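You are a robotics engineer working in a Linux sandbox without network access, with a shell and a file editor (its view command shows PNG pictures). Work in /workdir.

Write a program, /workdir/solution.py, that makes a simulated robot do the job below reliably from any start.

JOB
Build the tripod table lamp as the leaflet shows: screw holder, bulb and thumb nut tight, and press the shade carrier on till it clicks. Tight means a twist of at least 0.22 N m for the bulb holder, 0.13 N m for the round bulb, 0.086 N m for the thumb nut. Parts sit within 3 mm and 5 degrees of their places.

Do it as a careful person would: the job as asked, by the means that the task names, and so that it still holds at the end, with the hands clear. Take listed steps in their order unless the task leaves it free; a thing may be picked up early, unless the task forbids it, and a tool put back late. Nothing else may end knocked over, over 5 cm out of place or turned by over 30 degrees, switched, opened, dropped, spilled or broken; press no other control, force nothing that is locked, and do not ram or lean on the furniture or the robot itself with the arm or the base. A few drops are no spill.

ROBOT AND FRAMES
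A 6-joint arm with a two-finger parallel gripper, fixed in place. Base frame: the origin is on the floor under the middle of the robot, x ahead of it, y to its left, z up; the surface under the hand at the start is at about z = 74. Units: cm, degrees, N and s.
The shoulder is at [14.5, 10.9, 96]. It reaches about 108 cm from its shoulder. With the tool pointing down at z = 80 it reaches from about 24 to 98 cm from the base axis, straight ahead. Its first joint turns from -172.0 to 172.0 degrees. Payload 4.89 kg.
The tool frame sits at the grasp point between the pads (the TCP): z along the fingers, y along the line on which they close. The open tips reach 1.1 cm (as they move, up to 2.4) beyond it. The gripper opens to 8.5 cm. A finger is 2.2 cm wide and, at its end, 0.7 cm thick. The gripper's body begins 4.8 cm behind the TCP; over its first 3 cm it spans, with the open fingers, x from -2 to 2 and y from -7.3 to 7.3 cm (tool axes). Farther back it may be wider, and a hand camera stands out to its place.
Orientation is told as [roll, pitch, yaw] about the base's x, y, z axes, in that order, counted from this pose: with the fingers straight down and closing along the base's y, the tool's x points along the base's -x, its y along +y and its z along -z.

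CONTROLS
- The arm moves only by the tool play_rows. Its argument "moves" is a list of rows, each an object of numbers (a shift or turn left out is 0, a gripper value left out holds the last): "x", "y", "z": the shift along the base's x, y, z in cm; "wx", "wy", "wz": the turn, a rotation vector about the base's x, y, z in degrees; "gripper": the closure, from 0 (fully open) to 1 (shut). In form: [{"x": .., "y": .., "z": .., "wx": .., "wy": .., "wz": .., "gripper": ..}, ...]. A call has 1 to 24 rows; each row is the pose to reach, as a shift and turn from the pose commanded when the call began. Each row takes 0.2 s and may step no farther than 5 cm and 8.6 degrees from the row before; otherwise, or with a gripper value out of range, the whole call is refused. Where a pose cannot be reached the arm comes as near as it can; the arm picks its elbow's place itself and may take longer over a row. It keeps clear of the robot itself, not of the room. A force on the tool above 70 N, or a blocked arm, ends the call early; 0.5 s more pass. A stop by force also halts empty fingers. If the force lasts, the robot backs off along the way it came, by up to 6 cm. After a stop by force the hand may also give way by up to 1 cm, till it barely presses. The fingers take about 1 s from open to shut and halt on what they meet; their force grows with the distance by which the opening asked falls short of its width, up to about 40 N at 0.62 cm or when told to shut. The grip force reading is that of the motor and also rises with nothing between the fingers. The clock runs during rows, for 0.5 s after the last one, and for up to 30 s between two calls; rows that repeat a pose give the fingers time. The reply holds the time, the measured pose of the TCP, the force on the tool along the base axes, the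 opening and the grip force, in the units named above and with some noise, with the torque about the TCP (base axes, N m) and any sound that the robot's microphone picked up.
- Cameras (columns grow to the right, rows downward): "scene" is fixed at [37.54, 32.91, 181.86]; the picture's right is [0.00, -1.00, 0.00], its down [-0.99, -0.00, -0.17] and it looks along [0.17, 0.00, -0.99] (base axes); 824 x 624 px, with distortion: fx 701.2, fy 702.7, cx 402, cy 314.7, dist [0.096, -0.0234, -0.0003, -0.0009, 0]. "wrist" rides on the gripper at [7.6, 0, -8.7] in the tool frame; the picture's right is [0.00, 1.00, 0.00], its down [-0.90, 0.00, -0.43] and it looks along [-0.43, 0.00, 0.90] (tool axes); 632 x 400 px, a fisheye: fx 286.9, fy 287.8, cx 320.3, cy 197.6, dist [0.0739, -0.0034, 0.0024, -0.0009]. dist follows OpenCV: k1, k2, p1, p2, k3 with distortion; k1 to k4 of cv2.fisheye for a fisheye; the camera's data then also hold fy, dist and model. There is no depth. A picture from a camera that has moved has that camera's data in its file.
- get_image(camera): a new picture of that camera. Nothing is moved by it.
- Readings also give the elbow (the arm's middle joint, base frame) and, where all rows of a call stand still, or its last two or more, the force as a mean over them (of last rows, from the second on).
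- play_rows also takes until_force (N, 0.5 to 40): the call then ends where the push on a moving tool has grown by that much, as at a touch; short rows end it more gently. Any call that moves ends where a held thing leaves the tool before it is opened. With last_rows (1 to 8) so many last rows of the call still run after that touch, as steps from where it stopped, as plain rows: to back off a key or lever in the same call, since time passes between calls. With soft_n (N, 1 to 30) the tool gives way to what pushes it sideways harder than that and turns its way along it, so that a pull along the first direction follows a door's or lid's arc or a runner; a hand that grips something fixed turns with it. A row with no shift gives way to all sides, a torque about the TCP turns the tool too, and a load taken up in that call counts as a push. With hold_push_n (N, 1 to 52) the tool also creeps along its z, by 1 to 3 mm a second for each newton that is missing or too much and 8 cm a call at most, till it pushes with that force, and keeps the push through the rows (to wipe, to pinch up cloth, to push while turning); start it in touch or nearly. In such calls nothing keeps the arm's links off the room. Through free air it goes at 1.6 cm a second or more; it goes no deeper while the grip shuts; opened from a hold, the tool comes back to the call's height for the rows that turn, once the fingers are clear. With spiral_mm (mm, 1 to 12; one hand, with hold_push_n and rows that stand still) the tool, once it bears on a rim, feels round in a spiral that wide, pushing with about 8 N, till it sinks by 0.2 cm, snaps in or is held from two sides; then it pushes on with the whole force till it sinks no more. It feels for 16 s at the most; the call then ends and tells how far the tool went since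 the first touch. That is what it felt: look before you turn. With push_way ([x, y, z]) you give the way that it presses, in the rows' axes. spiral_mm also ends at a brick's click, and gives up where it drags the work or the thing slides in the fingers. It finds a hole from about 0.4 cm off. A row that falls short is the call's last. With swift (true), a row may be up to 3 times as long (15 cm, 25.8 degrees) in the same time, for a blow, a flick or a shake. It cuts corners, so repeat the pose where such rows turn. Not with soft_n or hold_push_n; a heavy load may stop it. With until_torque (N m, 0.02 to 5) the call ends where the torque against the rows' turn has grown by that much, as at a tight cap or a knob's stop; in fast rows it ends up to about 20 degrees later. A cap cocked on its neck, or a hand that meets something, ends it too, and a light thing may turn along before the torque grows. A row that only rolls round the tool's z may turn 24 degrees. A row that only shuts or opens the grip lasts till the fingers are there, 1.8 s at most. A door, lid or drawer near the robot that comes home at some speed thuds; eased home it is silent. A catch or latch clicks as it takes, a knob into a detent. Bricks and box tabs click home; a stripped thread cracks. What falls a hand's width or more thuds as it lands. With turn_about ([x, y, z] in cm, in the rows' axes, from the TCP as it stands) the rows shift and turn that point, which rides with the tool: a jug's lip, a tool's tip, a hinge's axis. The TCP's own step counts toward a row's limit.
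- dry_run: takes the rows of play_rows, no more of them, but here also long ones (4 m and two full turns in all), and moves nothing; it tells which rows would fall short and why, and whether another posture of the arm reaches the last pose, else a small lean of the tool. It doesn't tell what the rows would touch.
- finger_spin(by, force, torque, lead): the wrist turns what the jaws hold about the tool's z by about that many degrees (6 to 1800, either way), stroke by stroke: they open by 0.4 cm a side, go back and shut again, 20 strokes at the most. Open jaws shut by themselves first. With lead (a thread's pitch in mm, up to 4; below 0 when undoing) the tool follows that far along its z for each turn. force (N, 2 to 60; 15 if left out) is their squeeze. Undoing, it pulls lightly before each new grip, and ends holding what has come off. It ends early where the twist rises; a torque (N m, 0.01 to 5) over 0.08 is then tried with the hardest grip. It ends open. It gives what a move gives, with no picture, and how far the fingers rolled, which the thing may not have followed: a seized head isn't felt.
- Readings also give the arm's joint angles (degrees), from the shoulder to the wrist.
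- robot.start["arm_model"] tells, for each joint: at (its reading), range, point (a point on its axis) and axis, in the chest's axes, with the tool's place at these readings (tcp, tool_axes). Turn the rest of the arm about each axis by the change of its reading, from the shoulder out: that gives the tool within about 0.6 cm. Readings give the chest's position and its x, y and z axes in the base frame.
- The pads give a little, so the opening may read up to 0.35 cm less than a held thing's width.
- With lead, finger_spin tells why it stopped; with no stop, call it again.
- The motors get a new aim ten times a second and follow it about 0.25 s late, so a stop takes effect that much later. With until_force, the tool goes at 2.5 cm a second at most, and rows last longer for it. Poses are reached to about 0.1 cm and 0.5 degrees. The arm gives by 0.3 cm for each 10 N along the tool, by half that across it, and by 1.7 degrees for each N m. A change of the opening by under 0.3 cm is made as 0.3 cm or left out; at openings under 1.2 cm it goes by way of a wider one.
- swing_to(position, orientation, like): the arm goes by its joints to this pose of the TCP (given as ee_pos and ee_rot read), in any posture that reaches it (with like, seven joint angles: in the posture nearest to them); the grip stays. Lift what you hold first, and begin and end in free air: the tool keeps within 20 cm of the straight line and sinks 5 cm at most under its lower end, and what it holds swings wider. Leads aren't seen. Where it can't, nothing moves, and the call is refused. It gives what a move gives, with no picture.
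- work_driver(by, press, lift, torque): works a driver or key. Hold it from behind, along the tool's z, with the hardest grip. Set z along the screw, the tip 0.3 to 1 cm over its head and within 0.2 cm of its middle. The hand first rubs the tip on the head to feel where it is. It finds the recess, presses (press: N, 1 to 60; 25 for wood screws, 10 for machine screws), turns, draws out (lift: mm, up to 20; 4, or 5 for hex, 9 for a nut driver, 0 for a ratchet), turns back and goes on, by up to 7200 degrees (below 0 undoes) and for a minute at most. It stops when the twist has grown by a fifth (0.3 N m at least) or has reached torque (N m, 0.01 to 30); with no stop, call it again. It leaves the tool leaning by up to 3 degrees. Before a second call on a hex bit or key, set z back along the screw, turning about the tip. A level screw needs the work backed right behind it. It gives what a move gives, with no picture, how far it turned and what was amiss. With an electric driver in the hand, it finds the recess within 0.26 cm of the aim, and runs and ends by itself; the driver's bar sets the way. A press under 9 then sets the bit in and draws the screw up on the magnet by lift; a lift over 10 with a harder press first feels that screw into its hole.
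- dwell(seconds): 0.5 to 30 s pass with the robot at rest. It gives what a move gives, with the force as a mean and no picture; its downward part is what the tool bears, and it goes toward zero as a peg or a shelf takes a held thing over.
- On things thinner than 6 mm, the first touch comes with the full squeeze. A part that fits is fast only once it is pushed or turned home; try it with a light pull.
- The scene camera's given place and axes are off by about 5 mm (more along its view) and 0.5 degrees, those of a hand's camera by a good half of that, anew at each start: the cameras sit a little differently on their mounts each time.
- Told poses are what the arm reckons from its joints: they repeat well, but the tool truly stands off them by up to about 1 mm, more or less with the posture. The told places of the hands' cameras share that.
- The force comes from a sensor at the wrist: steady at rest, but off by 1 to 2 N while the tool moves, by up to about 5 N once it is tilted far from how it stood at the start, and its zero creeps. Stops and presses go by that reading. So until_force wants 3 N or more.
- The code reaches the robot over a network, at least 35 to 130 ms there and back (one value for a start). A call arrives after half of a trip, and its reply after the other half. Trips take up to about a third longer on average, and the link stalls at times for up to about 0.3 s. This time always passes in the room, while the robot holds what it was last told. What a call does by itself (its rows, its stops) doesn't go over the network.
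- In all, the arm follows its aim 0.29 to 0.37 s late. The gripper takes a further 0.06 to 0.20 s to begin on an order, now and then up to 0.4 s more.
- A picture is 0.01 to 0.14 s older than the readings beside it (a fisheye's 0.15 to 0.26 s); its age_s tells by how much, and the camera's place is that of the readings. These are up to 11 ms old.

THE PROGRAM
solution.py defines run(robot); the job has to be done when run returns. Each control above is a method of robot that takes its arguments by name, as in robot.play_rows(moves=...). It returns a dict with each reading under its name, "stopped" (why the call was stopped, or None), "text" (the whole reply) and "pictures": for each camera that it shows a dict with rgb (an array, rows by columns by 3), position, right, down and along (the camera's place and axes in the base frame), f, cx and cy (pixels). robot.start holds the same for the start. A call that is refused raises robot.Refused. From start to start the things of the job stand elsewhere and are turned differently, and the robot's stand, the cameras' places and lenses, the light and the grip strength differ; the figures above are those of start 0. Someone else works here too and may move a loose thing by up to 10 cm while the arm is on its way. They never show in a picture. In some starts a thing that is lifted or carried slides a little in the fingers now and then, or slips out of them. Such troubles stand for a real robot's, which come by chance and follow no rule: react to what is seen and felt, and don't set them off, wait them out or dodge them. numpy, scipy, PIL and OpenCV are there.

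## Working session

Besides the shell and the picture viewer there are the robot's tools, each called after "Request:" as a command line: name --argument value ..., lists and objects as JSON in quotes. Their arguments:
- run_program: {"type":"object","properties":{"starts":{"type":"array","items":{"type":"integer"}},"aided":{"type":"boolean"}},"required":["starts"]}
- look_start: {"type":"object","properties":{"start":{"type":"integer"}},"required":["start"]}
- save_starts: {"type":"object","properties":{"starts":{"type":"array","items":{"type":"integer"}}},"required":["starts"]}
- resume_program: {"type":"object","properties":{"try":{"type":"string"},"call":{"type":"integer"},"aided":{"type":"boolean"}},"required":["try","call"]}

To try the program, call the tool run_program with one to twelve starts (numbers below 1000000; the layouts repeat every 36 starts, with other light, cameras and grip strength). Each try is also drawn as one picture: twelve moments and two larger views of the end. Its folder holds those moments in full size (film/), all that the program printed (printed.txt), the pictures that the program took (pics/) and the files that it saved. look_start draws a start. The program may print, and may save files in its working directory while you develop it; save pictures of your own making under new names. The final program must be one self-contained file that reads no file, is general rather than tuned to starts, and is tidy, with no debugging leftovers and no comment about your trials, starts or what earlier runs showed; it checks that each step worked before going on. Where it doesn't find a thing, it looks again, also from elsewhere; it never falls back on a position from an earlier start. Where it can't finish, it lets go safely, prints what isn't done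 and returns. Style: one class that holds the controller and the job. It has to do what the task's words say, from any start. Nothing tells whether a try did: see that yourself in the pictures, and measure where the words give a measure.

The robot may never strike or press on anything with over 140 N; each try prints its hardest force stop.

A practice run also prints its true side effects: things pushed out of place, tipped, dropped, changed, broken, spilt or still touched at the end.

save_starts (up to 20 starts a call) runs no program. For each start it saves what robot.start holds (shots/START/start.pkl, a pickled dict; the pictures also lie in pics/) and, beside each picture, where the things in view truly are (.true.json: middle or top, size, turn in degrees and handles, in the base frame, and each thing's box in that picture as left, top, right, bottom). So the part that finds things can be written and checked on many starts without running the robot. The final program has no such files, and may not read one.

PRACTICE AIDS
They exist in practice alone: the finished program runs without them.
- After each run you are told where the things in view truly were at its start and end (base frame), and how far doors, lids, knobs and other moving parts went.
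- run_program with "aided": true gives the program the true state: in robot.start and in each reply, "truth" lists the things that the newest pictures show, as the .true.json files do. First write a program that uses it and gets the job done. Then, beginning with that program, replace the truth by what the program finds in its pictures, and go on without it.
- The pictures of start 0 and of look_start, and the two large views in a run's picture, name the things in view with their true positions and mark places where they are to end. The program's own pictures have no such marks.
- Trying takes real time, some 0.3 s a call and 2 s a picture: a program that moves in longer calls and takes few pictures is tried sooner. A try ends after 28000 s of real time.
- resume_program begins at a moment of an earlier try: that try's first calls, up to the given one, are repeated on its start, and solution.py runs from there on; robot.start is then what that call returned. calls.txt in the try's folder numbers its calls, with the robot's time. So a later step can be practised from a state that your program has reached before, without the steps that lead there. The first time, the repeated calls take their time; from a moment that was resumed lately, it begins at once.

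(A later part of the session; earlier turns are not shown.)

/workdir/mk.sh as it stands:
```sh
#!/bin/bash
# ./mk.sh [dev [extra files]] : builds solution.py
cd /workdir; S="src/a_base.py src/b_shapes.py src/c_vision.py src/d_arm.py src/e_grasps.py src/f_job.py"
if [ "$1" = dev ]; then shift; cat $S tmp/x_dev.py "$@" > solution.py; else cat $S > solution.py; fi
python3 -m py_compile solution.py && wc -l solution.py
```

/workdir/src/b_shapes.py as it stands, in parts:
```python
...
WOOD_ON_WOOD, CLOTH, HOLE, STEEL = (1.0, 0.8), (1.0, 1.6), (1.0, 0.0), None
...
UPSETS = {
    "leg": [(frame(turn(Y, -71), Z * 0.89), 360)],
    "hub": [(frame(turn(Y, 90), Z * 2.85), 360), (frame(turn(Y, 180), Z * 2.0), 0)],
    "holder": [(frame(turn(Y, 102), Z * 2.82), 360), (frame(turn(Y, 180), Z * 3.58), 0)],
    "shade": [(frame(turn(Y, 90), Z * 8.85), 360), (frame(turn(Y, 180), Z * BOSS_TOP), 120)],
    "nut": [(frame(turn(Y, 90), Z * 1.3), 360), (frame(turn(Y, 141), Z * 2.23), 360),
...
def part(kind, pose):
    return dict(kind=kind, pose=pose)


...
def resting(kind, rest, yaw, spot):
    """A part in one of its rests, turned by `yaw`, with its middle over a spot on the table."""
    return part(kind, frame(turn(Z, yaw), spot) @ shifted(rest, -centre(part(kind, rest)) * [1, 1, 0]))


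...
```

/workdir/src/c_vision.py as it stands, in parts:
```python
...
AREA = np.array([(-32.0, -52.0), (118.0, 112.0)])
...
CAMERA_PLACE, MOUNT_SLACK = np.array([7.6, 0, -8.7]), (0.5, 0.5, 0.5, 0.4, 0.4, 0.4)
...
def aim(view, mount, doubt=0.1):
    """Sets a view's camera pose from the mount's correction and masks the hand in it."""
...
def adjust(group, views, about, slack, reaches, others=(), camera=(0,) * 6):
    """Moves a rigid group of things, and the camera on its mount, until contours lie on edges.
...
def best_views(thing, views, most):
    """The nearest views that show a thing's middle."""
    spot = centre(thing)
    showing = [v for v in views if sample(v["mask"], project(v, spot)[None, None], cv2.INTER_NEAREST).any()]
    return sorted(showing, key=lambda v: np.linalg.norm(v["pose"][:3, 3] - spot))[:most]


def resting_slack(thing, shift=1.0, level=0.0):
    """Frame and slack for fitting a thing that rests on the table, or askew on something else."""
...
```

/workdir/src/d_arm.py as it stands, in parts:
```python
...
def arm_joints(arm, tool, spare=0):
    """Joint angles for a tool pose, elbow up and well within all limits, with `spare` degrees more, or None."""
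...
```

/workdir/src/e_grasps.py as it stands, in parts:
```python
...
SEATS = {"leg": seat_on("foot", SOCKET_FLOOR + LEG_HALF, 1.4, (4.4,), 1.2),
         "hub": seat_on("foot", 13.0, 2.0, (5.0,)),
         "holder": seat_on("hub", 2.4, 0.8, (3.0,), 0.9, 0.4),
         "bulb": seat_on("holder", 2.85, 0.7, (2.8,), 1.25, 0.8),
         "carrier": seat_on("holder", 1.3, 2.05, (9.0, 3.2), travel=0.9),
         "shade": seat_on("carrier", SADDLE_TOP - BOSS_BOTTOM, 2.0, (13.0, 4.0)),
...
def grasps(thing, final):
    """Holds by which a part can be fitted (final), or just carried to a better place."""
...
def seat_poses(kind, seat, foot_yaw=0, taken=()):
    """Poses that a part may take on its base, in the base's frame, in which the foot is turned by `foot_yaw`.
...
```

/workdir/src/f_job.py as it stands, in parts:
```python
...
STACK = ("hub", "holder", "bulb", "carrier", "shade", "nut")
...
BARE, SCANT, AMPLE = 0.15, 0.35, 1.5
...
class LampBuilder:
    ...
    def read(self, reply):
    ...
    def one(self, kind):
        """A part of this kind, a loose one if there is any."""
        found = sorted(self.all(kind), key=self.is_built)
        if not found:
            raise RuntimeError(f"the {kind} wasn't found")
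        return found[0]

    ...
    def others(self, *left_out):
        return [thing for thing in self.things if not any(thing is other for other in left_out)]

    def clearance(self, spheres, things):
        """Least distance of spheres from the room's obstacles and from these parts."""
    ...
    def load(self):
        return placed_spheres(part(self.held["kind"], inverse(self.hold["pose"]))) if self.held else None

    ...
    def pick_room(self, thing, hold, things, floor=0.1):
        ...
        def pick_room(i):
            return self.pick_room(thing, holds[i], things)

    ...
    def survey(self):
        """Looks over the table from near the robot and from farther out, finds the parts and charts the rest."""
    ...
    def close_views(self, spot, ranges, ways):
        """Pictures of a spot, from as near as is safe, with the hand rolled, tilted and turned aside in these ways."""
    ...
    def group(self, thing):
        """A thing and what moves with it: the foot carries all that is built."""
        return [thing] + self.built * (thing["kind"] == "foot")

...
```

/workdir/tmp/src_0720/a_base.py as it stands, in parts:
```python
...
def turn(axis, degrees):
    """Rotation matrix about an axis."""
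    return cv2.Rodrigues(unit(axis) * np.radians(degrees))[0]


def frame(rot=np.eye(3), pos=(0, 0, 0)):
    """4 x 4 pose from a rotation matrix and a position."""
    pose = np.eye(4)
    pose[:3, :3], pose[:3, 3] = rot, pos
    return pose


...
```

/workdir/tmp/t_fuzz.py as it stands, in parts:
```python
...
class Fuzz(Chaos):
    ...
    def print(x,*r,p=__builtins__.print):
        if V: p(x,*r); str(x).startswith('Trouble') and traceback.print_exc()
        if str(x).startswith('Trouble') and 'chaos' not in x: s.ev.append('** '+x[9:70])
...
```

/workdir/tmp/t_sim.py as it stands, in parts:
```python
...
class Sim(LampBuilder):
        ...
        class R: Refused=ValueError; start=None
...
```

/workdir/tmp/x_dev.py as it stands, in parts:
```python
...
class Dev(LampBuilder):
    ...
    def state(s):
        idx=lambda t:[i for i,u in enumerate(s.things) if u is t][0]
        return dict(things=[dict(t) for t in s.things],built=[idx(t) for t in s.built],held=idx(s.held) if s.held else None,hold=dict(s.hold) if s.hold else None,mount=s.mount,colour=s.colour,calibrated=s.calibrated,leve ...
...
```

```bash
cd /workdir && cat tmp/x_dev.py | head -120; cat tmp/x4.py; grep -n "def hand_spheres" -B2 -A32 src/d_arm.py
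```

```text
import pickle, time, traceback, resource
import builtins
LOG=open('log.txt','w')
def print(*a):
    builtins.print(*a,file=LOG,flush=True)
    if str(a[0]).startswith(('Trouble','Not done','The lamp','Traceback','real')): builtins.print(str(a[0])[-300:])
np.set_printoptions(precision=2,suppress=True,linewidth=170)
NAMES={'lamp foot':'foot','lamp leg':'leg','lamp hub':'hub','drum shade':'shade','bulb holder':'holder','round bulb':'bulb','shade carrier':'carrier','thumb nut':'nut','bulb stand':'stand'}
MID={'foot':8.1,'leg':0,'hub':1,'holder':1.78,'stand':1,'bulb':3.35,'carrier':5.98,'shade':5.29,'nut':1.2}
class Spy:
    def __init__(s,robot,dev): s.r=robot; s.dev=dev; s.start=robot.start; s.Refused=robot.Refused; s.n=0
    def __getattr__(s,k):
        f=getattr(s.r,k)
        def g(**kw):
            s.n+=1; r=f(**kw)
            if k=='get_image': s.dev.pic=r['pictures']['wrist']; s.dev.truth=r.get('truth') or []
            odd={a:(b[:60] if isinstance(b,str) and 'as much as was asked' in b else b) for a,b in r.items() if not a.startswith('stopped in') and a not in('text','t','ee_pos','ee_rot','wrist_force','ft_torque','finger_gap','grip_force','joint angles','elbow',"joints allow a turn about the tool's z of",'chest position','chest axes','pictures','truth','mean force') and b}
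            if odd and not (list(odd)==['stopped'] and 'until_force' in kw and 'left' not in odd['stopped']): print(f'      [{s.n}] {k} {odd} gap {r.get("finger_gap")}')
            return r
        return g
class Dev(LampBuilder):
    def __init__(s,robot):
        s.truth=[]; s.shots=[]; s.depth=0; s.t0=time.time(); super().__init__(Spy(robot,s))
    def err(s,t):
        c=[u for u in s.truth if NAMES.get(u['name'])==t['kind']]
        if not c: return ''
        p=apply(t['pose'],[0,0,MID[t['kind']]]); u=min(c,key=lambda u:np.linalg.norm(p-u['centre']))
        return f"err {p-u['centre']} tilt {angle(t['pose'][:3,2],Z):.1f}/{u['tilt']}"+(" yaw %.1f"%wrap(bearing(t['pose'][:3,0])-u['yaw']+90,120) if t['kind']=='foot' else ' yaw %.1f'%wrap(bearing(t['pose'][:3,0])-u['yaw']+150,120) if t['kind']=='shade' else '')
    def log(s,*a): s.mute or print('  '*s.depth+f'[{s.robot.n} {s.reply["t"]:.0f}s]',*a)
    def state(s):
        idx=lambda t:[i for i,u in enumerate(s.things) if u is t][0]
        return dict(things=[dict(t) for t in s.things],built=[idx(t) for t in s.built],held=idx(s.held) if s.held else None,hold=dict(s.hold) if s.hold else None,mount=s.mount,colour=s.colour,calibrated=s.calibrated,level=s.level)
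    def look(s):
        v=super().look(); p=dict(s.pic); p.update(tool=s.tool,gap=s.gap,truth=s.truth,name=str(len(s.shots)),call=s.robot.n,state=s.state()); s.shots.append(p); v['name']=p['name']; return v
    def chart(s,views,g=()):
        super().chart(views,g); s.charted=(s.field.astype(np.float16),s.table)
    def refit(s,t,views,*a,**k):
        old=t['pose']; ok=super().refit(t,views,*a,**k); g=[t]+s.built*(t['kind']=='foot')
        s.log('refit',t['kind'],[v['name'] for v in views],'OK' if ok else 'NO','%.2f'%score(g,views,s.things),'moved',difference(old,t['pose']),s.err(t)); return ok
    def find_turn(s,f,v,k):
        old=f['pose']; s.mute=1; r=super().find_turn(f,v,k); s.mute=0; s.log('find_turn',f['kind'],r,'%.2f'%score(s.group(f),v,s.things),difference(old,f['pose']),s.err(f)); return r
    mute=0
    def measure_hold(s,view):
        old=s.hold['pose']; a=agreement(s.held,view,s.others(s.held)); super().measure_hold(view)
        s.log('hold',s.held['kind'],view['name'],'%.2f -> %.2f (%d)'%(a[0],*agreement(s.held,view,s.others(s.held))),'in tool',difference(inverse(old),inverse(s.hold['pose'])),s.err(s.held))
    def follow(s,poses,**o):
        try:
            r=super().follow(poses,**o)
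            if not r and o.get('until_force') in (5,6): s.log('stop, left',difference(s.tool,poses[-1]),'F',s.reply['wrist_force'],'T',s.reply['ft_torque'],'z %.2f'%s.tool[2,3])
            return r
        except RuntimeError:
            s.log('short, left',difference(s.tool,poses[-1]),'q',s.joints,'F',s.reply['wrist_force'],'T',s.reply['ft_torque'],s.reply['stopped']); raise
    def feel(s,way,force=4):
        a=s.tool; n=s.robot.n; r=super().feel(way,force); s.log('sink %.2f of %.2f'%((s.tool[:3,3]-a[:3,3])@unit(way),np.linalg.norm(way)),r,'z %.2f'%tip(s.held or part('',s.tool))[2],'calls',s.robot.n-n,'F',s.reply['wrist_force']); return r
    def stand_up(s,place):
        h=s.hold['pose']; c,a,b=leading_corner(place,s.hold); A=np.array([a,b,Z]); o=A@(leading_corner(s.held['pose'],s.hold)[0]-c); super().stand_up(place); s.log('stand_up corner',o,'pivot %.1f'%difference(inverse(h),inverse(s.hold['pose']))[4],'F',A@s.reply['wrist_force'])
    def measure_tip(s,view,rise):
        old=tip(s.held); a=agreement(s.held,view,s.others(s.held)); super().measure_tip(view,rise)
        s.log('tip rise %.2f'%rise,view['name'],'%.2f -> %.2f (%d)'%(a[0],*agreement(s.held,view,s.others(s.held))),'moved',tip(s.held)-old,s.err(s.held))
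    def twist_felt(s,n):
        m=super().twist_felt(n); s.log('twist %.3f q6 %.0f'%(m,s.joints[5]),'F',s.reply['wrist_force']); return m
    def attempt(s,step):
        if s.skip: s.skip-=1; return True
        s.stepno+=1
        pickle.dump(dict(s.state(),charted=getattr(s,'charted',None),stepno=s.stepno-1),open('ck_%d.pkl'%s.robot.n,'wb')); return super().attempt(step)
    skip=stepno=0
    def restore(s,f):
        S=pickle.load(open(f,'rb')); s.things=S['things']; s.built=[s.things[i] for i in S['built']]; s.held=None if S['held'] is None else s.things[S['held']]
        for k in ('hold','mount','colour','calibrated','level','charted'): setattr(s,k,S[k])
        s.field,s.table=S['charted'][0].astype(float),S['charted'][1]; s.skip=s.stepno=S['stepno']; s.surveys=1
    def centre_on(s,t,place):
        a=s.tool; super().centre_on(t,place); s.log('centre',difference(a,s.tool))
    def pick(s,t,hold,lift=4.0):
        s.log('pick',t['kind'],t['pose'][:3,3].round(),'cost %.2f'%hold['cost'],'q',arm_joints(s.arm,t['pose']@hold['pose']).round()); super().pick(t,hold,lift); s.log('held gap',s.gap,'F',s.reply['wrist_force'])
    def report(s):
        for t in s.things: print('    ',t['kind'],centre(t),s.err(t))
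        print('     mount',difference(frame(),s.mount))
    def save(s):
        pickle.dump(s.shots,open('shots.pkl','wb')); pickle.dump(dict(s.state(),charted=getattr(s,'charted',None),arm=s.arm,tool=s.tool,joints=s.joints,gap=s.gap),open('state.pkl','wb'))
def traced(name):
    def f(s,*a,**k):
        s.log(name,*[x['kind'] if isinstance(x,dict) and 'kind' in x else x for x in a if isinstance(x,(str,float)) or isinstance(x,dict) and 'kind' in x]); s.depth+=1
        try:
            r=getattr(LampBuilder,name)(s,*a,**k)
            if name=='survey': s.report()
            return r
        finally: s.depth-=1
    setattr(Dev,name,f)
for n in 'survey calibrate relay fit_leg choose_site fit screw tighten line_up press carry_foot set_down withdraw insert straighten clear_round search take_off'.split(): traced(n)
def run(robot):
    d=Dev(robot)
    try: MAIN(d)
    except Exception: print(traceback.format_exc())
    finally: d.save(); print('real %.0f s cpu %.0f s mem %d MB'%(time.time()-d.t0,time.process_time(),resource.getrusage(0).ru_maxrss/1024))
def MAIN(d): d.build()
def restore_shot(d,run,ck,i):
    d.restore(f'/workdir/runs/{run}/ck_{ck}.pkl'); S=pickle.load(open(f'/workdir/runs/{run}/shots.pkl','rb'))[i]['state']
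    d.things=S['things']; d.built=[d.things[j] for j in S['built']]; d.held=None if S['held'] is None else d.things[S['held']]; d.hold=S['hold']
def troubled(d):
    f=d.fit; n=[0]
    def g(k):
        n[0]+=1
        if n[0]==1: raise RuntimeError('resumed')
        return f(k)
    d.fit=g
def MAIN(d):
    d.restore('/workdir/runs/057_start78/ck_635.pkl'); f=d.one('foot'); p0=f['pose']; V=[]
    for w in ((0,25,0),(0,45,0),(0,45,-45),(0,45,45),(0,25,-60),(0,25,60),(180,55,0),(90,40,0)):
        v=d.close_views(p0[:3,3]+4*Z,(22,26,30,35),(w,)); V+=v; print(w)
        if v: d.put(f,p0); d.refit(f,v,(p0,(0.4,0.4,0.08,0,0,8)))
    d.put(f,p0); d.refit(f,V,(p0,(0.4,0.4,0.08,0,0,8)))
72-
73-@functools.lru_cache(maxsize=None)
74:def hand_spheres(gap):
75-    """Spheres that fill the hand, in the tool frame."""
76-    end, half = finger_reach(gap), gap / 2
77-    swing = np.radians(40) - np.arcsin((half - 0.57) / 5.75)
78-    crank = (3.06 + 3.15 * np.cos(swing) + 0.38 * np.sin(swing), -8.35 + 3.15 * np.sin(swing) - 0.38 * np.cos(swing))
79-    knuckle, hinge = (half + 2.55, end - 5.1), (half + 0.75, end - 4.45)
80-    links = [((half + 0.38, end - 0.33), (half + 0.38, end - 3.75), 0.38, (-0.77, 0, 0.77)),
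81-             ((half + 0.75, end - 3.5), knuckle, 0.55, (-0.55, 0.55)),
82-             (knuckle, crank, 0.6, (-0.8, 0.8)),
83-             (crank, (3.06, -8.35), 0.7, (0,)),
84-             (hinge, (1.32, -7.75), 0.6, (-1.35, 0, 1.35))]
85-    rows = [beads((x, s * a[0], a[1]), (x, s * b[0], b[1]), radius, 0.7)
86-            for a, b, radius, offsets in links for x in offsets for s in (-1, 1)]
87-    rows += [beads((0, -1.8, -7.0), (0, 1.8, -7.0), 2.1), beads((0, 0, -10.5), (0, 0, -20), 4.1, 2),
88-             beads((3, 0, -12), (6.5, 0, -10.7), 1.0), beads((8.2, 0, -10), (8.2, 0, -10), 2.3)]
89-    rows += [beads((x, y, -8.6), (x, y, -11.2), 1.2) for x in (-4.2, -5.5) for y in (-0.7, 0.7)]
90-    return np.vstack(rows)
91-
92-
93-def robot_spheres(arm, q, gap, load=None):
94-    """Spheres that fill the arm, the hand and its load, and how much nearer the robot may come to itself."""
95-    tool, (elbow, first, second, third) = arm_chain(arm, q)
96-    side = second - first
97-    hand = hand_spheres(round(gap, 1))
98-    hand = hand if load is None else np.vstack([hand, load])
99-    hand = np.c_[apply(tool, hand[:, :3]), hand[:, 3]]
100-    links = np.vstack([beads(arm["base"] + side, elbow + side, 6.0), beads(elbow, first, 5.0)])
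101-    leeway = min((cdist(hand[:, :3], links[:, :3]) - links[:, 3] - hand[:, 3:]).min() - SELF_MARGIN,
102-                 *((end[:2] - BODY_CORNER).max() for end in (elbow, elbow + side)),
103-                 *(np.hypot(*(joint - arm["base"])[:2]) - BODY_RADIUS for joint in (first, second, third)))
104-    wrist = [beads(first - 0.22 * side, first + 0.22 * side, 7.0, 3), beads(first, second, 5.0, 3),
105-             beads(second - 0.2 * (third - second), third, 4.7, 3),
106-             beads(third - 2 * tool[:3, 2], third + 4 * tool[:3, 2], 4.7, 3)]
```

```bash
cd /workdir && grep -n "get_image" runs/083_start174/calls.txt | tail -60 | awk '{printf "%s ", $1}' | cut -c1-900; echo; ls runs/083_start174/pics | wc -l; ls runs/083_start174/pics | sort -n | tail -8; cat runs/083_start174/pics/998_wrist.json | head -c 900; sed -n 1,60p tmp/t_sim.py
```

```text
1130:1130 1135:1135 1138:1138 1141:1141 1144:1144 1147:1147 1150:1150 1154:1154 1157:1157 1161:1161 1164:1164 1168:1168 1171:1171 1175:1175 1178:1178 1184:1184 1187:1187 1190:1190 1193:1193 1196:1196 1199:1199 1203:1203 1206:1206 1210:1210 1213:1213 1217:1217 1220:1220 1224:1224 1227:1227 1232:1232 1237:1237 1240:1240 1243:1243 1246:1246 1249:1249 1252:1252 1256:1256 1259:1259 1263:1263 1266:1266 1270:1270 1273:1273 1277:1277 1280:1280 1285:1285 1291:1291 1294:1294 1297:1297 1300:1300 1303:1303 1306:1306 1310:1310 1313:1313 1317:1317 1320:1320 1324:1324 1327:1327 1331:1331 1334:1334 1339:1339 

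516
1400_wrist.json
1400_wrist.png
1404_wrist.json
1404_wrist.png
1407_wrist.json
1407_wrist.png
1412_wrist.json
1412_wrist.png
{"position": [43.71, 6.3, 117.96], "right": [-0.6098, 0.7914, -0.0425], "down": [0.6675, 0.5418, 0.5107], "along": [0.4272, 0.283, -0.8587], "f": 286.9, "cx": 320.3, "cy": 197.6, "fy": 287.8, "dist": [0.0739, -0.0034, 0.0024, -0.0009], "model": "fisheye", "age_s": 0.228}# offline kinematic mock: runs the planner through the whole job
exec(open('tmp/lib.py').read())
for f in ('e_grasps','f_job'): exec(compile(open(f'src/{f}.py').read(),f'src/{f}.py','exec'))
import traceback
np.set_printoptions(precision=1,suppress=True,linewidth=170)
V=os.environ.get('V')
class Sim(LampBuilder):
    def __init__(s,i):
        S=pickle.load(open(f'tmp/st/{i}.pkl','rb')); s.S=S
        class R: Refused=ValueError; start=None
        s.robot=R
        s.arm=S['arm']; s.level=74.; s.things=S['things']; s.built=[]; s.held=s.hold=None; s.field=distance_field(S['heights']); s.table=S['table']
        s.tool=S['tool']; s.joints=S['joints']; s.gap=8.5; s.ev=[]; s.rows=0; s.least=(9,''); s.stage=''; s.doubted=None; s.reply={'wrist_force':[0,0,0],'heard':'snap'}; s.barred=[]; s.shunned=[]; s.goal=s.tool; s.fallen=set()
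    def follow(s,poses,**o):
        for p in poses:
            q=arm_joints(s.arm,p)
            if q is None: raise RuntimeError(f'MOCK unreachable {p[:3,3]} from q {s.joints}')
            if abs(q-s.joints).max()>45: raise RuntimeError(f'MOCK joint jump {s.joints} {q}')
            if robot_spheres(s.arm,q,s.gap)[1]<0: s.ev.append('!self')
            s.joints=q; s.tool=p; s.rows+=1
            if s.held: s.put(s.held,s.tool@inverse(s.hold['pose']))
        return True
    def set_gap(s,g):
        s.gap=max(g,s.want) if g<s.gap else g
    want=0
    def pick(s,t,hold,lift=4.0):
        if V: print('  pick',t['kind'],centre(t),'tilt %.0f'%angle((t['pose']@hold['pose'])[:3,2],-Z),'room %.2f'%s.pick_room(t,hold,s.others(t)),arm_joints(s.arm,t['pose']@hold['pose']))
        s.want=hold['width']; s.gap=hold['opening']; super().pick(t,hold,lift); s.want=0
    def grip(s,k,w): s.gap=w
    def pause(s): pass
    def look(s): return None
    def tour(s,poses):
        for pose in poses:
            path=s.route(pose) if s.room_at(arm_joints(s.arm,pose),s.gap,s.others(s.held),s.load())>AMPLE else None
            if path: s.follow(path)
            else: s.ev.append('noview')
        return []
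    def refit(s,*a,**k): return True
    def measure_hold(s,v): pass
    def measure_base(s,b): pass
    def find_turn(s,*a): return True
    def measure_tip(s,v,r): pass
    def feel(s,way,f=4):
        if f==11: s.touches=[-1.0]
        k=s.touches.pop(0) if s.touches else .5; s.line(shifted(s.tool,unit(way)*(k if k>0 else np.linalg.norm(way)+k))); return True
    touches=[]
    def insert(s,t,seat): s.touches=[2,.65,.3,.45,.01,1.15] if t['kind']=='leg' else [-1.2,-.7] if seat.beside else [-.7]; return super().insert(t,seat)
    def survey(s): pass
    def set_down(s,g): s.touches=[-.4]; super().set_down(g)
    def screw(s,t):
        t['pose']=shifted(t['pose'],-SEATS[t['kind']].travel*Z); s.let_go(ROUND_GRIPS[t['kind']][0]+1.5)
    def relay(s,t,sh=()):
        a=centre(t); r=super().relay(t,sh); s.ev.append('relay %s %.0f t%.0f'%(t['kind'],np.linalg.norm(centre(t)-a),angle(t['pose'][:3,2],Z))+'X'*(not r)); return r
    def carry_foot(s,hold,pose,lift):
        d=difference(s.one('foot')['pose'],pose); r=super().carry_foot(hold,pose,lift)
        if 1: s.ev.append('foot %.0f/%.0f%s'%(np.linalg.norm(d[:3]),d[5],'^'*(lift>2)))
        return r
    def attempt(s,step):
        t0=time.time()
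        try: step(); return True
```

```bash
cd /workdir && cat src/b_shapes.py | sed -n 1,200p
```

```text
# ---------------------------------------------------------------- the parts
# A shape is a list of pieces (kind, surface, data). Round parts stand on their origin, z up.
# A surface weighs the two picture channels, lightness and warmth, in which its outline shows.

WOOD, BRASS, WHITE, BLUE = (0.2, 0.8), (0.3, 0.8), (1.3, 0.4), (0.4, 0.8)
WOOD_ON_WOOD, CLOTH, HOLE, STEEL = (1.0, 0.8), (1.0, 1.6), (1.0, 0.0), None

SOCKET_RADIUS, SOCKET_FLOOR, FOOT_TOP, ROD_TOP = 5.4, 1.0, 2.4, 16.2
LEG_HALF, LEG_OFFSET, LEG_KINK, LEG_WIDTH, LEG_THICK = 6.6, 1.98, 4.91, 0.65, 0.7
GLOBE_HEIGHT, GLOBE_RADIUS, STAND_FLOOR = 4.75, 1.95, 0.4
SADDLE_TOP, STUD_TOP, BOSS_BOTTOM, BOSS_TOP = 9.71, 11.95, 9.14, 10.58


def lathe(surface, *outline):
    """A round piece; its outline (radius, height) runs anticlockwise."""
    return "lathe", surface, np.array(outline, float)


def tube(surface, inner, outer, low, high):
    return lathe(surface, (inner, low), (outer, low), (outer, high), (inner, high))


def disc(surface, radius, height, low_bevel, high_bevel):
    return lathe(surface, (0, 0), (radius - low_bevel, 0), (radius, low_bevel), (radius, height - high_bevel),
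                 (radius - high_bevel, height), (0, height))


def wire(surface, a, b, radius):
    return "wire", surface, np.array([[*a, radius], [*b, radius]], float)


def round_hole(radius, height):
    return "mark", HOLE, np.array([heading(a) * radius + Z * height for a in range(0, 360, 20)])


def socket_hole(degrees):
    corners = [(SOCKET_RADIUS + 0.66 * i, 0.76 * j, FOOT_TOP) for i, j in ((1, 1), (-1, 1), (-1, -1), (1, -1))]
    return "mark", HOLE, np.array(corners) @ turn(Z, degrees).T


def leg_piece():
    half = np.array([(LEG_OFFSET - LEG_WIDTH, -LEG_KINK), (LEG_OFFSET - LEG_WIDTH, -LEG_HALF),
                     (LEG_OFFSET + LEG_WIDTH, -LEG_HALF), (LEG_OFFSET + LEG_WIDTH, -LEG_KINK)])
    return "prism", WOOD, np.vstack([half, -half])


def globe_outline():
    arc = np.radians(np.arange(-25, 90, 11.5))
    return [*zip(GLOBE_RADIUS * np.cos(arc), GLOBE_HEIGHT + GLOBE_RADIUS * np.sin(arc)),
            (0, GLOBE_HEIGHT + GLOBE_RADIUS)]


SHAPES = {
    "foot": [disc(WOOD, 7.51, FOOT_TOP, 0.13, 0.2), socket_hole(0), socket_hole(120), socket_hole(240),
             tube(STEEL, 0, 0.68, FOOT_TOP, 14.2), tube(STEEL, 0, 0.49, 14.2, ROD_TOP)],
    "leg": [leg_piece()],
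    "hub": [disc(WOOD, 2.85, 2.0, 0.1, 0.19), round_hole(0.51, 2.0)],
    "holder": [lathe(WHITE, (0, 0), (2.77, 0), (2.8, 0.4), (2.22, 0.4), (2.22, 2.88), (2.13, 2.88), (2.13, 3.58),
                     (0, 3.58)), round_hole(0.75, 3.5), round_hole(0.45, 0)],
    "stand": [tube(BLUE, 0, 2.4, 0, 2.0), round_hole(0.8, 2.0)],
    "bulb": [lathe(WHITE, (0, 1.48), (1.05, 1.48), (1.21, 2.7), (1.51, 3.46), *globe_outline()),
             tube(STEEL, 0, 0.55, 0, 1.48)],
    "carrier": [tube(BRASS, 2.33, 2.68, 0, 1.17), tube(BRASS, 0, 1.07, 8.95, SADDLE_TOP),
                tube(BRASS, 0, 0.26, SADDLE_TOP, STUD_TOP),
                *(wire(BRASS, (2.64 * s, 0, 1.17), (2.64 * s, 0, 7.9), 0.19) for s in (1, -1)),
                *(wire(BRASS, (2.64 * s, 0, 7.9), (s, 0, 9.27), 0.19) for s in (1, -1))],
    "shade": [tube(BRASS, 0, 1.18, BOSS_BOTTOM, BOSS_TOP), round_hole(0.31, BOSS_TOP),
              tube(CLOTH, 8.54, 8.85, 0, 10.03),
              *(wire(BRASS, heading(a) * 1.3 + Z * 9.5, heading(a) * 8.3 + Z * 9.5, 0.17) for a in (0, 120, 240))],
    "nut": [lathe(BRASS, (0, 0), (0.9, 0), (0.92, 0.25), (1.3, 0.42), (1.3, 1.73), (1.13, 1.97), (0.53, 2.3), (0, 2.4)),
            round_hole(0.29, 0)],
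}

# How a part can rest on the table: its pose there, and the turn after which it looks the same.
UPRIGHT = frame()
RESTS = {
    "foot": [(UPRIGHT, 0)],
    "leg": [(frame(turn(X, 90 * s), Z * 0.73), 180) for s in (1, -1)],
    "hub": [(UPRIGHT, 0)],
    "holder": [(UPRIGHT, 0)],
    "stand": [(UPRIGHT, 0)],
    "bulb": [(frame(turn(Y, 73.5), Z * 0.53), 360)],
    "carrier": [*((frame(turn(Y, 101) @ turn(Z, 90 + roll), Z * 2.9), 360) for roll in (14, -14)),
                (frame(turn(Y, 90), Z * 2.75), 360), (UPRIGHT, 180)],
    "shade": [(UPRIGHT, 120)],
    "nut": [(UPRIGHT, 0)],
}

# How else it may lie after a fall: on its side, then on its head.
UPSETS = {
    "leg": [(frame(turn(Y, -71), Z * 0.89), 360)],
    "hub": [(frame(turn(Y, 90), Z * 2.85), 360), (frame(turn(Y, 180), Z * 2.0), 0)],
    "holder": [(frame(turn(Y, 102), Z * 2.82), 360), (frame(turn(Y, 180), Z * 3.58), 0)],
    "shade": [(frame(turn(Y, 90), Z * 8.85), 360), (frame(turn(Y, 180), Z * BOSS_TOP), 120)],
    "nut": [(frame(turn(Y, 90), Z * 1.3), 360), (frame(turn(Y, 141), Z * 2.23), 360),
            (frame(turn(Y, 180), Z * 2.4), 0)],
}


def polygon_distance(corners, points):
    """Signed distance of points in a plane from a polygon."""
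    edge = np.roll(corners, -1, 0) - corners
    u, v = points[:, :1] - corners[:, 0], points[:, 1:] - corners[:, 1]
    t = np.clip((u * edge[:, 0] + v * edge[:, 1]) / (edge ** 2).sum(1), 0, 1)
    nearest = np.sqrt(((u - t * edge[:, 0]) ** 2 + (v - t * edge[:, 1]) ** 2).min(1))
    crossed = ((v >= 0) != (v >= edge[:, 1])) & ((u * edge[:, 1] < v * edge[:, 0]) == (edge[:, 1] > 0))
    return np.where(crossed.sum(1) % 2, -nearest, nearest)


def shape_distance(shape, points):
    """Signed distance of points, given in the shape's own frame."""
    nearest = np.full(len(points), np.inf)
    for kind, _, data in shape:
        if kind == "lathe":
            d = polygon_distance(data, np.c_[np.hypot(points[:, 0], points[:, 1]), points[:, 2]])
        elif kind == "prism":
            a, b = polygon_distance(data, points[:, ::2]), abs(points[:, 1]) - LEG_THICK
            d = np.hypot(np.maximum(a, 0), np.maximum(b, 0)) + np.minimum(np.maximum(a, b), 0)
        elif kind == "wire":
            p, run = points - data[0, :3], data[1, :3] - data[0, :3]
            d = np.linalg.norm(p - np.outer(np.clip(p @ run / (run @ run), 0, 1), run), axis=1) - data[0, 3]
        else:
            continue
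        nearest = np.minimum(nearest, d)
    return nearest


@functools.lru_cache(maxsize=None)
def part_box(kind):
    """Middle and half size of the box round a part."""
    corners = []
    for piece, _, data in SHAPES[kind]:
        for side in (1, -1):
            if piece == "lathe":
                corners += [(side * r, side * r, z) for r, z in data]
            elif piece == "prism":
                corners += [(x, side * LEG_THICK, z) for x, z in data]
            elif piece == "wire":
                corners += [end[:3] + side * end[3] for end in data]
    low, high = np.min(corners, 0), np.max(corners, 0)
    return (high + low) / 2, (high - low) / 2 + 0.15


@functools.lru_cache(maxsize=None)
def part_spheres(kind):
    """Spheres that cover a part, in its own frame."""
    middle, half = part_box(kind)
    step = max(0.7, np.median(half) / 6)
    axes = [m + step * np.arange(-(h // step) - 1, h // step + 1.5) for m, h in zip(middle, half)]
    cells = np.stack(np.meshgrid(*axes), -1).reshape(-1, 3)
    outside = np.maximum(shape_distance(SHAPES[kind], cells), 0)
    return np.c_[cells, 0.65 * step - 0.7 * outside][outside < 0.45 * step]


def part(kind, pose):
    return dict(kind=kind, pose=pose)


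def facing(thing):
    return bearing(thing["pose"][:3, 0])


def lies(thing):
    return thing["pose"][2, 2] < 0.9


def upset(thing):
    """Whether a round part has to be turned over before it can be fitted."""
    return thing["kind"] in ("hub", "holder", "shade", "nut") and thing["pose"][2, 2] < 0.7


def next_rests(thing):
    """The rests of an upset part that are a quarter turn nearer to upright."""
    return UPSETS[thing["kind"]][:1] if thing["pose"][2, 2] < -0.7 else RESTS[thing["kind"]]


def twins(kind):
    """Turns after which a part rests as before."""
    axis, step = {"leg": (Y, 180), "carrier": (Z, 180)}.get(kind, (Z, 20))
    return [frame(turn(axis, degrees)) for degrees in range(0, 360, step)]


def resting(kind, rest, yaw, spot):
    """A part in one of its rests, turned by `yaw`, with its middle over a spot on the table."""
    return part(kind, frame(turn(Z, yaw), spot) @ shifted(rest, -centre(part(kind, rest)) * [1, 1, 0]))


def settled(thing, rests, level):
    """A part as it lies when tipped, the shortest way, into one of these rests."""
    kind, pose = thing["kind"], thing["pose"]
    rest = max((rest @ twin for rest, _ in rests for twin in twins(kind)), key=lambda rest: rest[2, :3] @ pose[2, :3])
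    spin = pose[:3, :3] @ rest[:3, :3].T
    return resting(kind, rest, bearing([spin[0, 0] + spin[1, 1], spin[1, 0] - spin[0, 1]]), [*centre(thing)[:2], level])


def centre(thing):
    return apply(thing["pose"], part_box(thing["kind"])[0])


def tip(thing):
```

```bash
cd /workdir && cat > tmp/t_174.py <<'E'
import json,glob,numpy as np,cv2,os
P=np.array([-11,72.3,75.3]); out=[]
for f in sorted(glob.glob('runs/083_start174/pics/*_wrist.json'),key=lambda f:int(os.path.basename(f).split('_')[0])):
    c=json.load(open(f)); d=P-c['position']; v=np.array([d@c['right'],d@c['down'],d@c['along']])
    if np.linalg.norm(d)<36 and v[2]/np.linalg.norm(v)>0.8: out.append((f,round(np.linalg.norm(d))))
print(len(out),out[:8])
ims=[cv2.imread(f.replace('json','png')) for f,_ in out[-4:]]
cv2.imwrite('tmp/m.png',np.vstack([np.hstack(ims[:2]),np.hstack(ims[2:])]))
E
python3 tmp/t_174.py; cat tmp/t_chaos.py | head -60
```

```text
11 [('runs/083_start174/pics/877_wrist.json', 21), ('runs/083_start174/pics/931_wrist.json', 21), ('runs/083_start174/pics/986_wrist.json', 21), ('runs/083_start174/pics/1035_wrist.json', 21), ('runs/083_start174/pics/1091_wrist.json', 21), ('runs/083_start174/pics/1145_wrist.json', 21), ('runs/083_start174/pics/1200_wrist.json', 21), ('runs/083_start174/pics/1248_wrist.json', 21)]
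# mock: the whole job with one part dropped or moved at a random pick
exec(open('tmp/t_sim.py').read().split("if __name__")[0])
import io,contextlib
class Chaos(Sim):
    def __init__(s,seed,kind=None,how=None):
        super().__init__(seed%36); s.rng=rng=np.random.default_rng(seed)
        s.how=how or rng.choice(['drop','move']); s.kind=kind or rng.choice(['leg','leg','leg','hub','holder','bulb','carrier','carrier','shade','shade','nut','nut']+['foot']*(s.how=='move'))
        s.count=rng.integers(3) if s.kind=='leg' else rng.integers(2) if s.kind=='bulb' and s.how=='drop' else 0
        if s.kind=='foot': s.count=0
    def free(s,u,t):
        c=centre(u); ix=(c[:2]-AREA[0]).astype(int)
        return s.clearance(placed_spheres(u),s.others(*s.group(t)))>-.15 and ndimage.distance_transform_edt(s.table)[tuple(ix)]>1.5
    def pick(s,t,hold,lift=4.0):
        hit=t['kind']==s.kind and s.count==0
        if t['kind']==s.kind: s.count-=1
        if not hit: return super().pick(t,hold,lift)
        rng=s.rng; c=centre(t); kind=t['kind']
        for _ in range(2000):
            if s.how=='move' and not(kind=='bulb' and not lies(t)):
                u=part(kind,frame(turn(Z,rng.uniform(-30,30)),c+heading(rng.uniform(0,360))*rng.uniform(3,10))@shifted(t['pose'],-c))
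            else:
                R=RESTS[kind]*2*(kind!='shade')+UPSETS.get(kind,[]); f=rng.uniform()**2*(s.how=='drop')
                spot=np.r_[((1-f)*c+f*centre(s.one('foot')))[:2]+rng.normal(0,6,2),74]; u=resting(kind,R[rng.integers(len(R))][0],rng.uniform(0,360),spot)
            if s.free(u,t): break
        s.put(t,u['pose']); s.ev.append('<<%s %s t%.0f gap %.1f r %.0f>>'%(s.how,kind,angle(t['pose'][:3,2],Z),s.clearance(placed_spheres(u),s.others(*s.group(t))),np.linalg.norm((centre(t)-s.arm['base'])[:2])))
        raise RuntimeError('chaos')
    def attempt(s,step):
        for k in range(4):
            if k:
                try: s.rise(); s.gap=8.5; s.go(s.lookout(60,50,0,40)); s.put_back()
                except RuntimeError as e: s.ev.append(f'** {e}')
            if Sim.attempt(s,step): return True
            if s.ev[-1]=='** chaos': s.ev.pop()
            elif k and s.ev[-1] in s.ev[:-1]: break
        return False
if __name__=='__main__':
  for a in sys.argv[1:]:
    a=a.split(','); s=Chaos(int(a[0]),*a[1:]); t0=time.time(); ims=[picture(s)]
    if V: s.build()
    else:
        with contextlib.redirect_stdout(io.StringIO()) as o: s.build()
    print(','.join(a),'OK' if len(s.built)==9 else f'FAIL {len(s.built)}','%.0fs'%(time.time()-t0),'; '.join(s.ev),flush=True)
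    if os.environ.get('P'): mont(ims+[picture(s)],'tmp/m.png',2)
```

View /workdir/tmp/m.png

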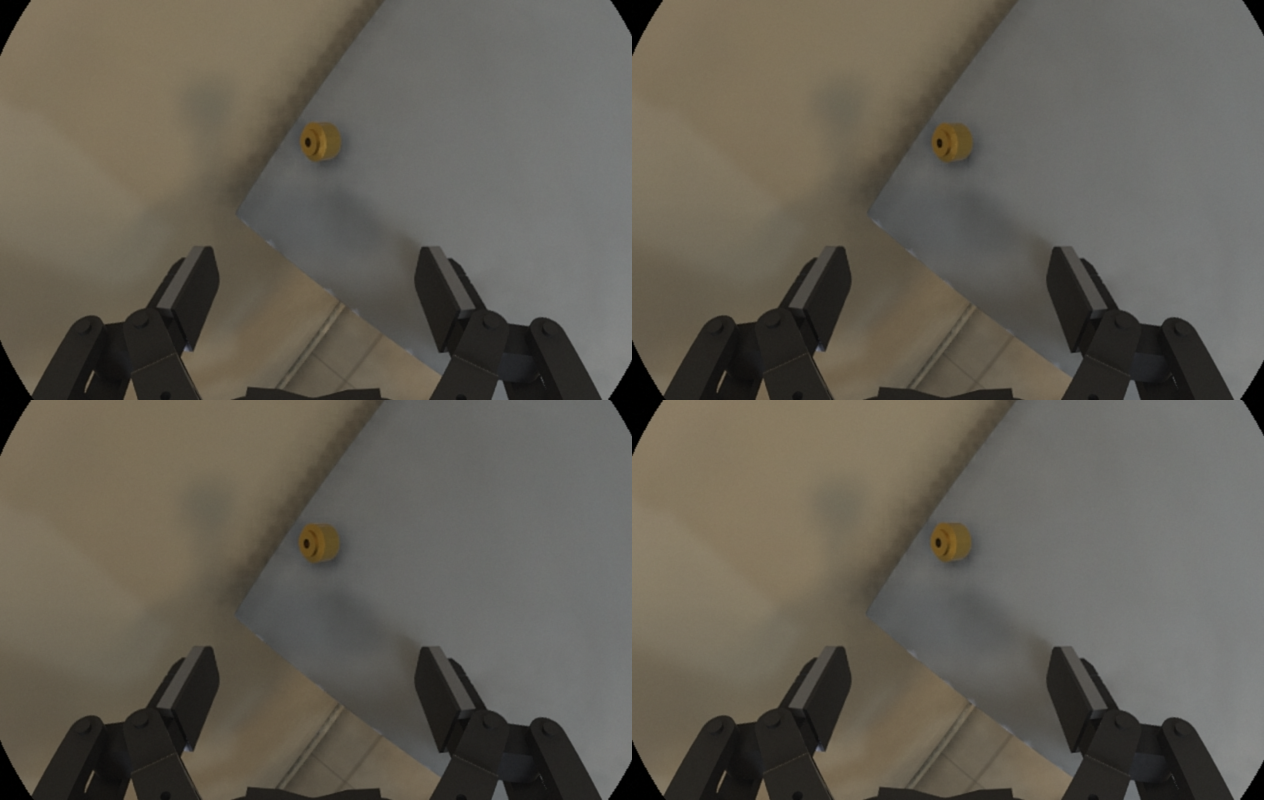

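```bash
cd /workdir && cat > tmp/t_wall.py <<'E'
# which parts near a wall can be fetched?
exec(open('tmp/t_sim.py').read().split("if __name__")[0])
s=Sim(30); t=s.one('nut')
E=ndimage.distance_transform_edt(s.table)
print('table dist at nut',E[tuple((np.array([-11,72.3])-AREA[0]).astype(int))],'field',[round(s.clearance(np.array([[-11,72.3,z,0]]),[]),1) for z in (76,80,90)])
for yaw in range(0,360,20):
    u=resting('nut',UPSETS['nut'][0][0],yaw,np.r_[-11,72.3,74]); t['pose']=u['pose']
    H=grasps(t,False); R=np.array([s.pick_room(t,h,s.others(t)) for h in H])
    reach=sum(arm_joints(s.arm,t['pose']@h['pose']) is not None for h in H)
    print(yaw,len(H),reach,'best %.2f'%R.max(),(R>BARE).sum())
E
python3 tmp/t_wall.py; python3 - <<'E'
import json,numpy as np
c=json.load(open('/workdir/runs/083_start174/pics/1248_wrist.json')); print(c['position'],c['right'])
E
```

```text
table dist at nut 4.242640687119285 field [3.0, 3.0, 3.0]
0 42 42 best 1.16 10
20 42 42 best 0.03 0
40 42 42 best -2.50 0
60 42 42 best -2.32 0
80 42 36 best 0.00 0
100 42 18 best 1.51 5
120 42 36 best 2.21 8
140 42 40 best 2.59 8
160 42 42 best 1.84 9
180 42 42 best 1.24 10
200 42 42 best 0.06 0
220 42 42 best -2.49 0
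240 42 42 best -2.28 0
260 42 36 best -0.00 0
280 42 18 best 1.43 5
300 42 36 best 2.11 8
320 42 40 best 2.49 7
340 42 42 best 1.76 8
[-6.2, 62.14, 92.79] [0.9242, -0.1455, -0.353]
```

```bash
cd /workdir && awk '$2>1480 && $2<1640' runs/083_start174/calls.txt | awk '{printf "%s:%s:%s ", $1,$2,substr($4,1,4)}'; echo; grep -l "truth" tmp/x*.py | head -20; sed -n 1,40p tmp/x_over.py
```

```text
700:1481.5:play 701:1482.5:play 702:1483.6:play 703:1484.7:play 704:1485.8:play 705:1486.8:play 706:1487.9:play 707:1488.9:play 708:1490.0:play 709:1491.1:play 710:1492.2:play 711:1493.2:play 712:1494.3:play 713:1495.4:play 714:1497.2:play 715:1499.0:play 716:1502.5:play 717:1503.6:dwel 718:1503.7:get_ 719:1505.0:play 720:1507.5:play 721:1508.5:play 722:1509.6:play 723:1510.7:play 724:1512.2:play 725:1514.0:play 726:1518.0:play 727:1519.0:play 728:1520.1:dwel 729:1520.2:get_ 730:1524.6:play 731:1525.7:play 732:1526.7:play 733:1532.3:play 734:1536.0:play 735:1537.0:dwel 736:1537.1:get_ 737:1542.0:play 738:1543.0:play 739:1544.1:play 740:1545.2:play 741:1546.2:play 742:1547.3:play 743:1552.8:play 744:1558.2:play 745:1560.6:play 746:1562.1:play 747:1563.6:play 748:1565.9:play 749:1567.0:dwel 750:1567.1:get_ 751:1572.0:play 752:1573.1:dwel 753:1573.2:get_ 754:1574.5:play 755:1577.0:play 756:1578.0:play 757:1579.1:play 758:1580.1:play 759:1581.8:play 760:1583.7:play 761:1585.9:play 762:1587.0:play 763:1589.7:play 764:1592.0:play 765:1593.1:dwel 766:1593.2:get_ 767:1595.3:play 768:1596.3:dwel 769:1596.4:get_ 770:1598.5:play 771:1599.6:dwel 772:1599.7:get_ 773:1601.9:play 774:1603.0:dwel 775:1603.0:get_ 776:1608.2:play 777:1609.2:dwel 778:1609.3:get_ 779:1614.6:play 780:1615.7:dwel 781:1615.8:get_ 782:1621.3:play 783:1626.4:play 784:1627.5:dwel 785:1627.6:get_ 786:1632.9:play 787:1634.0:dwel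 788:1634.1:get_ 789:1639.7:play 
tmp/x1_bulb.py
tmp/x1_carrier.py
tmp/x1_hub.py
tmp/x1_survey.py
tmp/x_ctl.py
tmp/x_dev.py
tmp/x_over.py
tmp/x_r.py
class Over(Dev):
    def lower(s,base,pose,seat):
        k=s.held['kind']
        if seat is STAND_SEAT or not s.plan_drops.get(k): return super().lower(base,pose,seat)
        off,az=s.plan_drops[k].pop(0); t=s.held
        s.go(shifted(base['pose']@pose@s.hold['pose'],seat.looks[0]*Z+off*heading(az)))
        s.set_gap(s.hold['width']+2); s.held=None; s.robot.dwell(seconds=3); s.truth=s.robot.get_image(camera='wrist').get('truth') or s.truth
        T=[u for u in s.truth if NAMES.get(u['name'])==k]
        s.log('DROP over lamp',k,off,az,T and (np.subtract(T[0]['centre'],s.one('foot')['pose'][:3,3]),T[0]['tilt'])); s.lose(t,'was dropped')
def run(robot):
    d=Over(robot)
    try: MAIN(d)
    except Exception: print(traceback.format_exc())
    finally: d.save(); print('real %.0f s cpu %.0f s mem %d MB'%(time.time()-d.t0,time.process_time(),resource.getrusage(0).ru_maxrss/1024))
```

```bash
cd /workdir && grep -n "^def adjust" -A14 src/c_vision.py | head -30; cat > tmp/x_174.py <<'E'
def lamp_from_truth(d,xy,foot_yaw,shade_yaw,carrier_yaw):
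    f=part('foot',frame(turn(Z,foot_yaw-90),[*xy,74])); d.things=[f]
    for p in seat_poses('leg',SEATS['leg'])[::2]: d.built.append(dict(part('leg',f['pose']@p),surface=WOOD_ON_WOOD))
    z={'foot':74}
    for k in STACK[:-1]:
        S=SEATS[k]; z[k]=z[S.base]+S.height-S.travel
        d.built.append(part(k,frame(turn(Z,{'shade':shade_yaw-150,'carrier':carrier_yaw}.get(k,0)),[*xy,z[k]])))
    d.things+=d.built
def MAIN(d):
    lamp_from_truth(d,(40.0,51.7),51,51,111); d.fallen.add('nut')
    def find_camera(views):
        f=d.one('foot'); near=best_views(f,views,10)
        d.mount=d.mount@adjust(d.group(f),near,*resting_slack(f),(1.5,1.2,0.8,0.5,0.3,0.2),d.things,MOUNT_SLACK)
        for v in views: aim(v,d.mount,0.4)
    def calibrate(views):
        f=d.one('foot'); close=d.close_views(f['pose'][:3,3]+20*Z,(22,26,30,35),((-100,15,0),(0,25,0),(60,30,35),(100,15,0)))
        d.mount=d.mount@adjust(d.group(f),close+best_views(f,views,6),*resting_slack(f,level=0.06),(0.6,0.4,0.3,0.2,0.15,0.12),d.things,MOUNT_SLACK); d.calibrated=True
        for v in views+close: aim(v,d.mount)
        return close
    d.find_camera,d.calibrate=find_camera,calibrate
    d.survey()
    pickle.dump(dict(d.state(),charted=d.charted,stepno=10),open('ck_174.pkl','wb'))
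E
./mk.sh dev tmp/x_174.py
```

```text
123:def adjust(group, views, about, slack, reaches, others=(), camera=(0,) * 6):
124-    """Moves a rigid group of things, and the camera on its mount, until contours lie on edges.
125-
126-    The group may shift along and turn about the axes of the frame `about` by about `slack` (cm, degrees),
127-    the camera by about `camera`; legs count less, for their play in the sockets. Returns the correction to the mount.
128-    """
129-    slack, state = np.r_[slack, camera], np.zeros(12)
130-    starts, cameras = [thing["pose"] for thing in group], [view["pose"] for view in views]
131-    for stage, reach in enumerate(reaches):
132-        if stage % 3 == 0:
133-            outlines = [(thing, view, outline_in(view, thing, others)) for thing in group for view in views]
134-        blocks = []
135-        for thing, view, outline in outlines:
136-            if len(outline[0]) >= 5:
137-                points, slopes, offsets, strengths, pixels = compare(view, thing["pose"], outline, reach)
2442 solution.py
```

Request:
resume_program --try "083_start174" --call 763 --aided true

```text
start 174: the program ran to its end; ended at 1735 s after 64 calls; force stops 0; side effects: none; picture: runs/084_start174/film.png
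truly, at the start (base frame, cm): lamp foot middle [40.0, 51.5, 82.1], turned 16.0 degrees; lamp leg middle [55.5, 66.1, 74.7], turned -45.0 degrees; lamp leg middle [62.2, 62.5, 74.7], turned -45.0 degrees; lamp leg middle [71.3, 57.3, 74.7], turned -48.0 degrees; lamp hub middle [52.5, 74.5, 75.0], turned -34.0 degrees; drum shade middle [31.8, 87.8, 79.3], turned 37.0 degrees; bulb holder middle [42.6, 72.4, 75.8], turned 114.0 degrees; round bulb middle [61.1, 47.6, 75.5], turned -134.0 degrees; shade carrier middle [18.8, 68.1, 75.8], turned 78.0 degrees; thumb nut middle [2.2, 85.1, 75.2], turned 115.0 degrees
truly, at the end (base frame, cm): lamp foot middle [40.0, 51.7, 82.1], turned 51.0 degrees; lamp leg middle [36.9, 50.5, 81.6], turned -159.0 degrees; lamp leg middle [40.6, 55.0, 81.6], turned -99.0 degrees; lamp leg middle [42.7, 49.5, 81.6], turned 142.0 degrees; lamp hub middle [40.0, 51.7, 88.0], turned -59.0 degrees; drum shade middle [40.1, 51.7, 95.3], turned 51.0 degrees; bulb holder middle [40.0, 51.7, 90.8], turned 57.0 degrees; round bulb middle [40.0, 51.7, 94.4], turned -121.0 degrees; shade carrier middle [40.1, 51.7, 95.4], turned 111.0 degrees; thumb nut middle [-11.0, 72.3, 75.3], turned -70.0 degrees
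real 62 s cpu 20 s mem 277 MB
```

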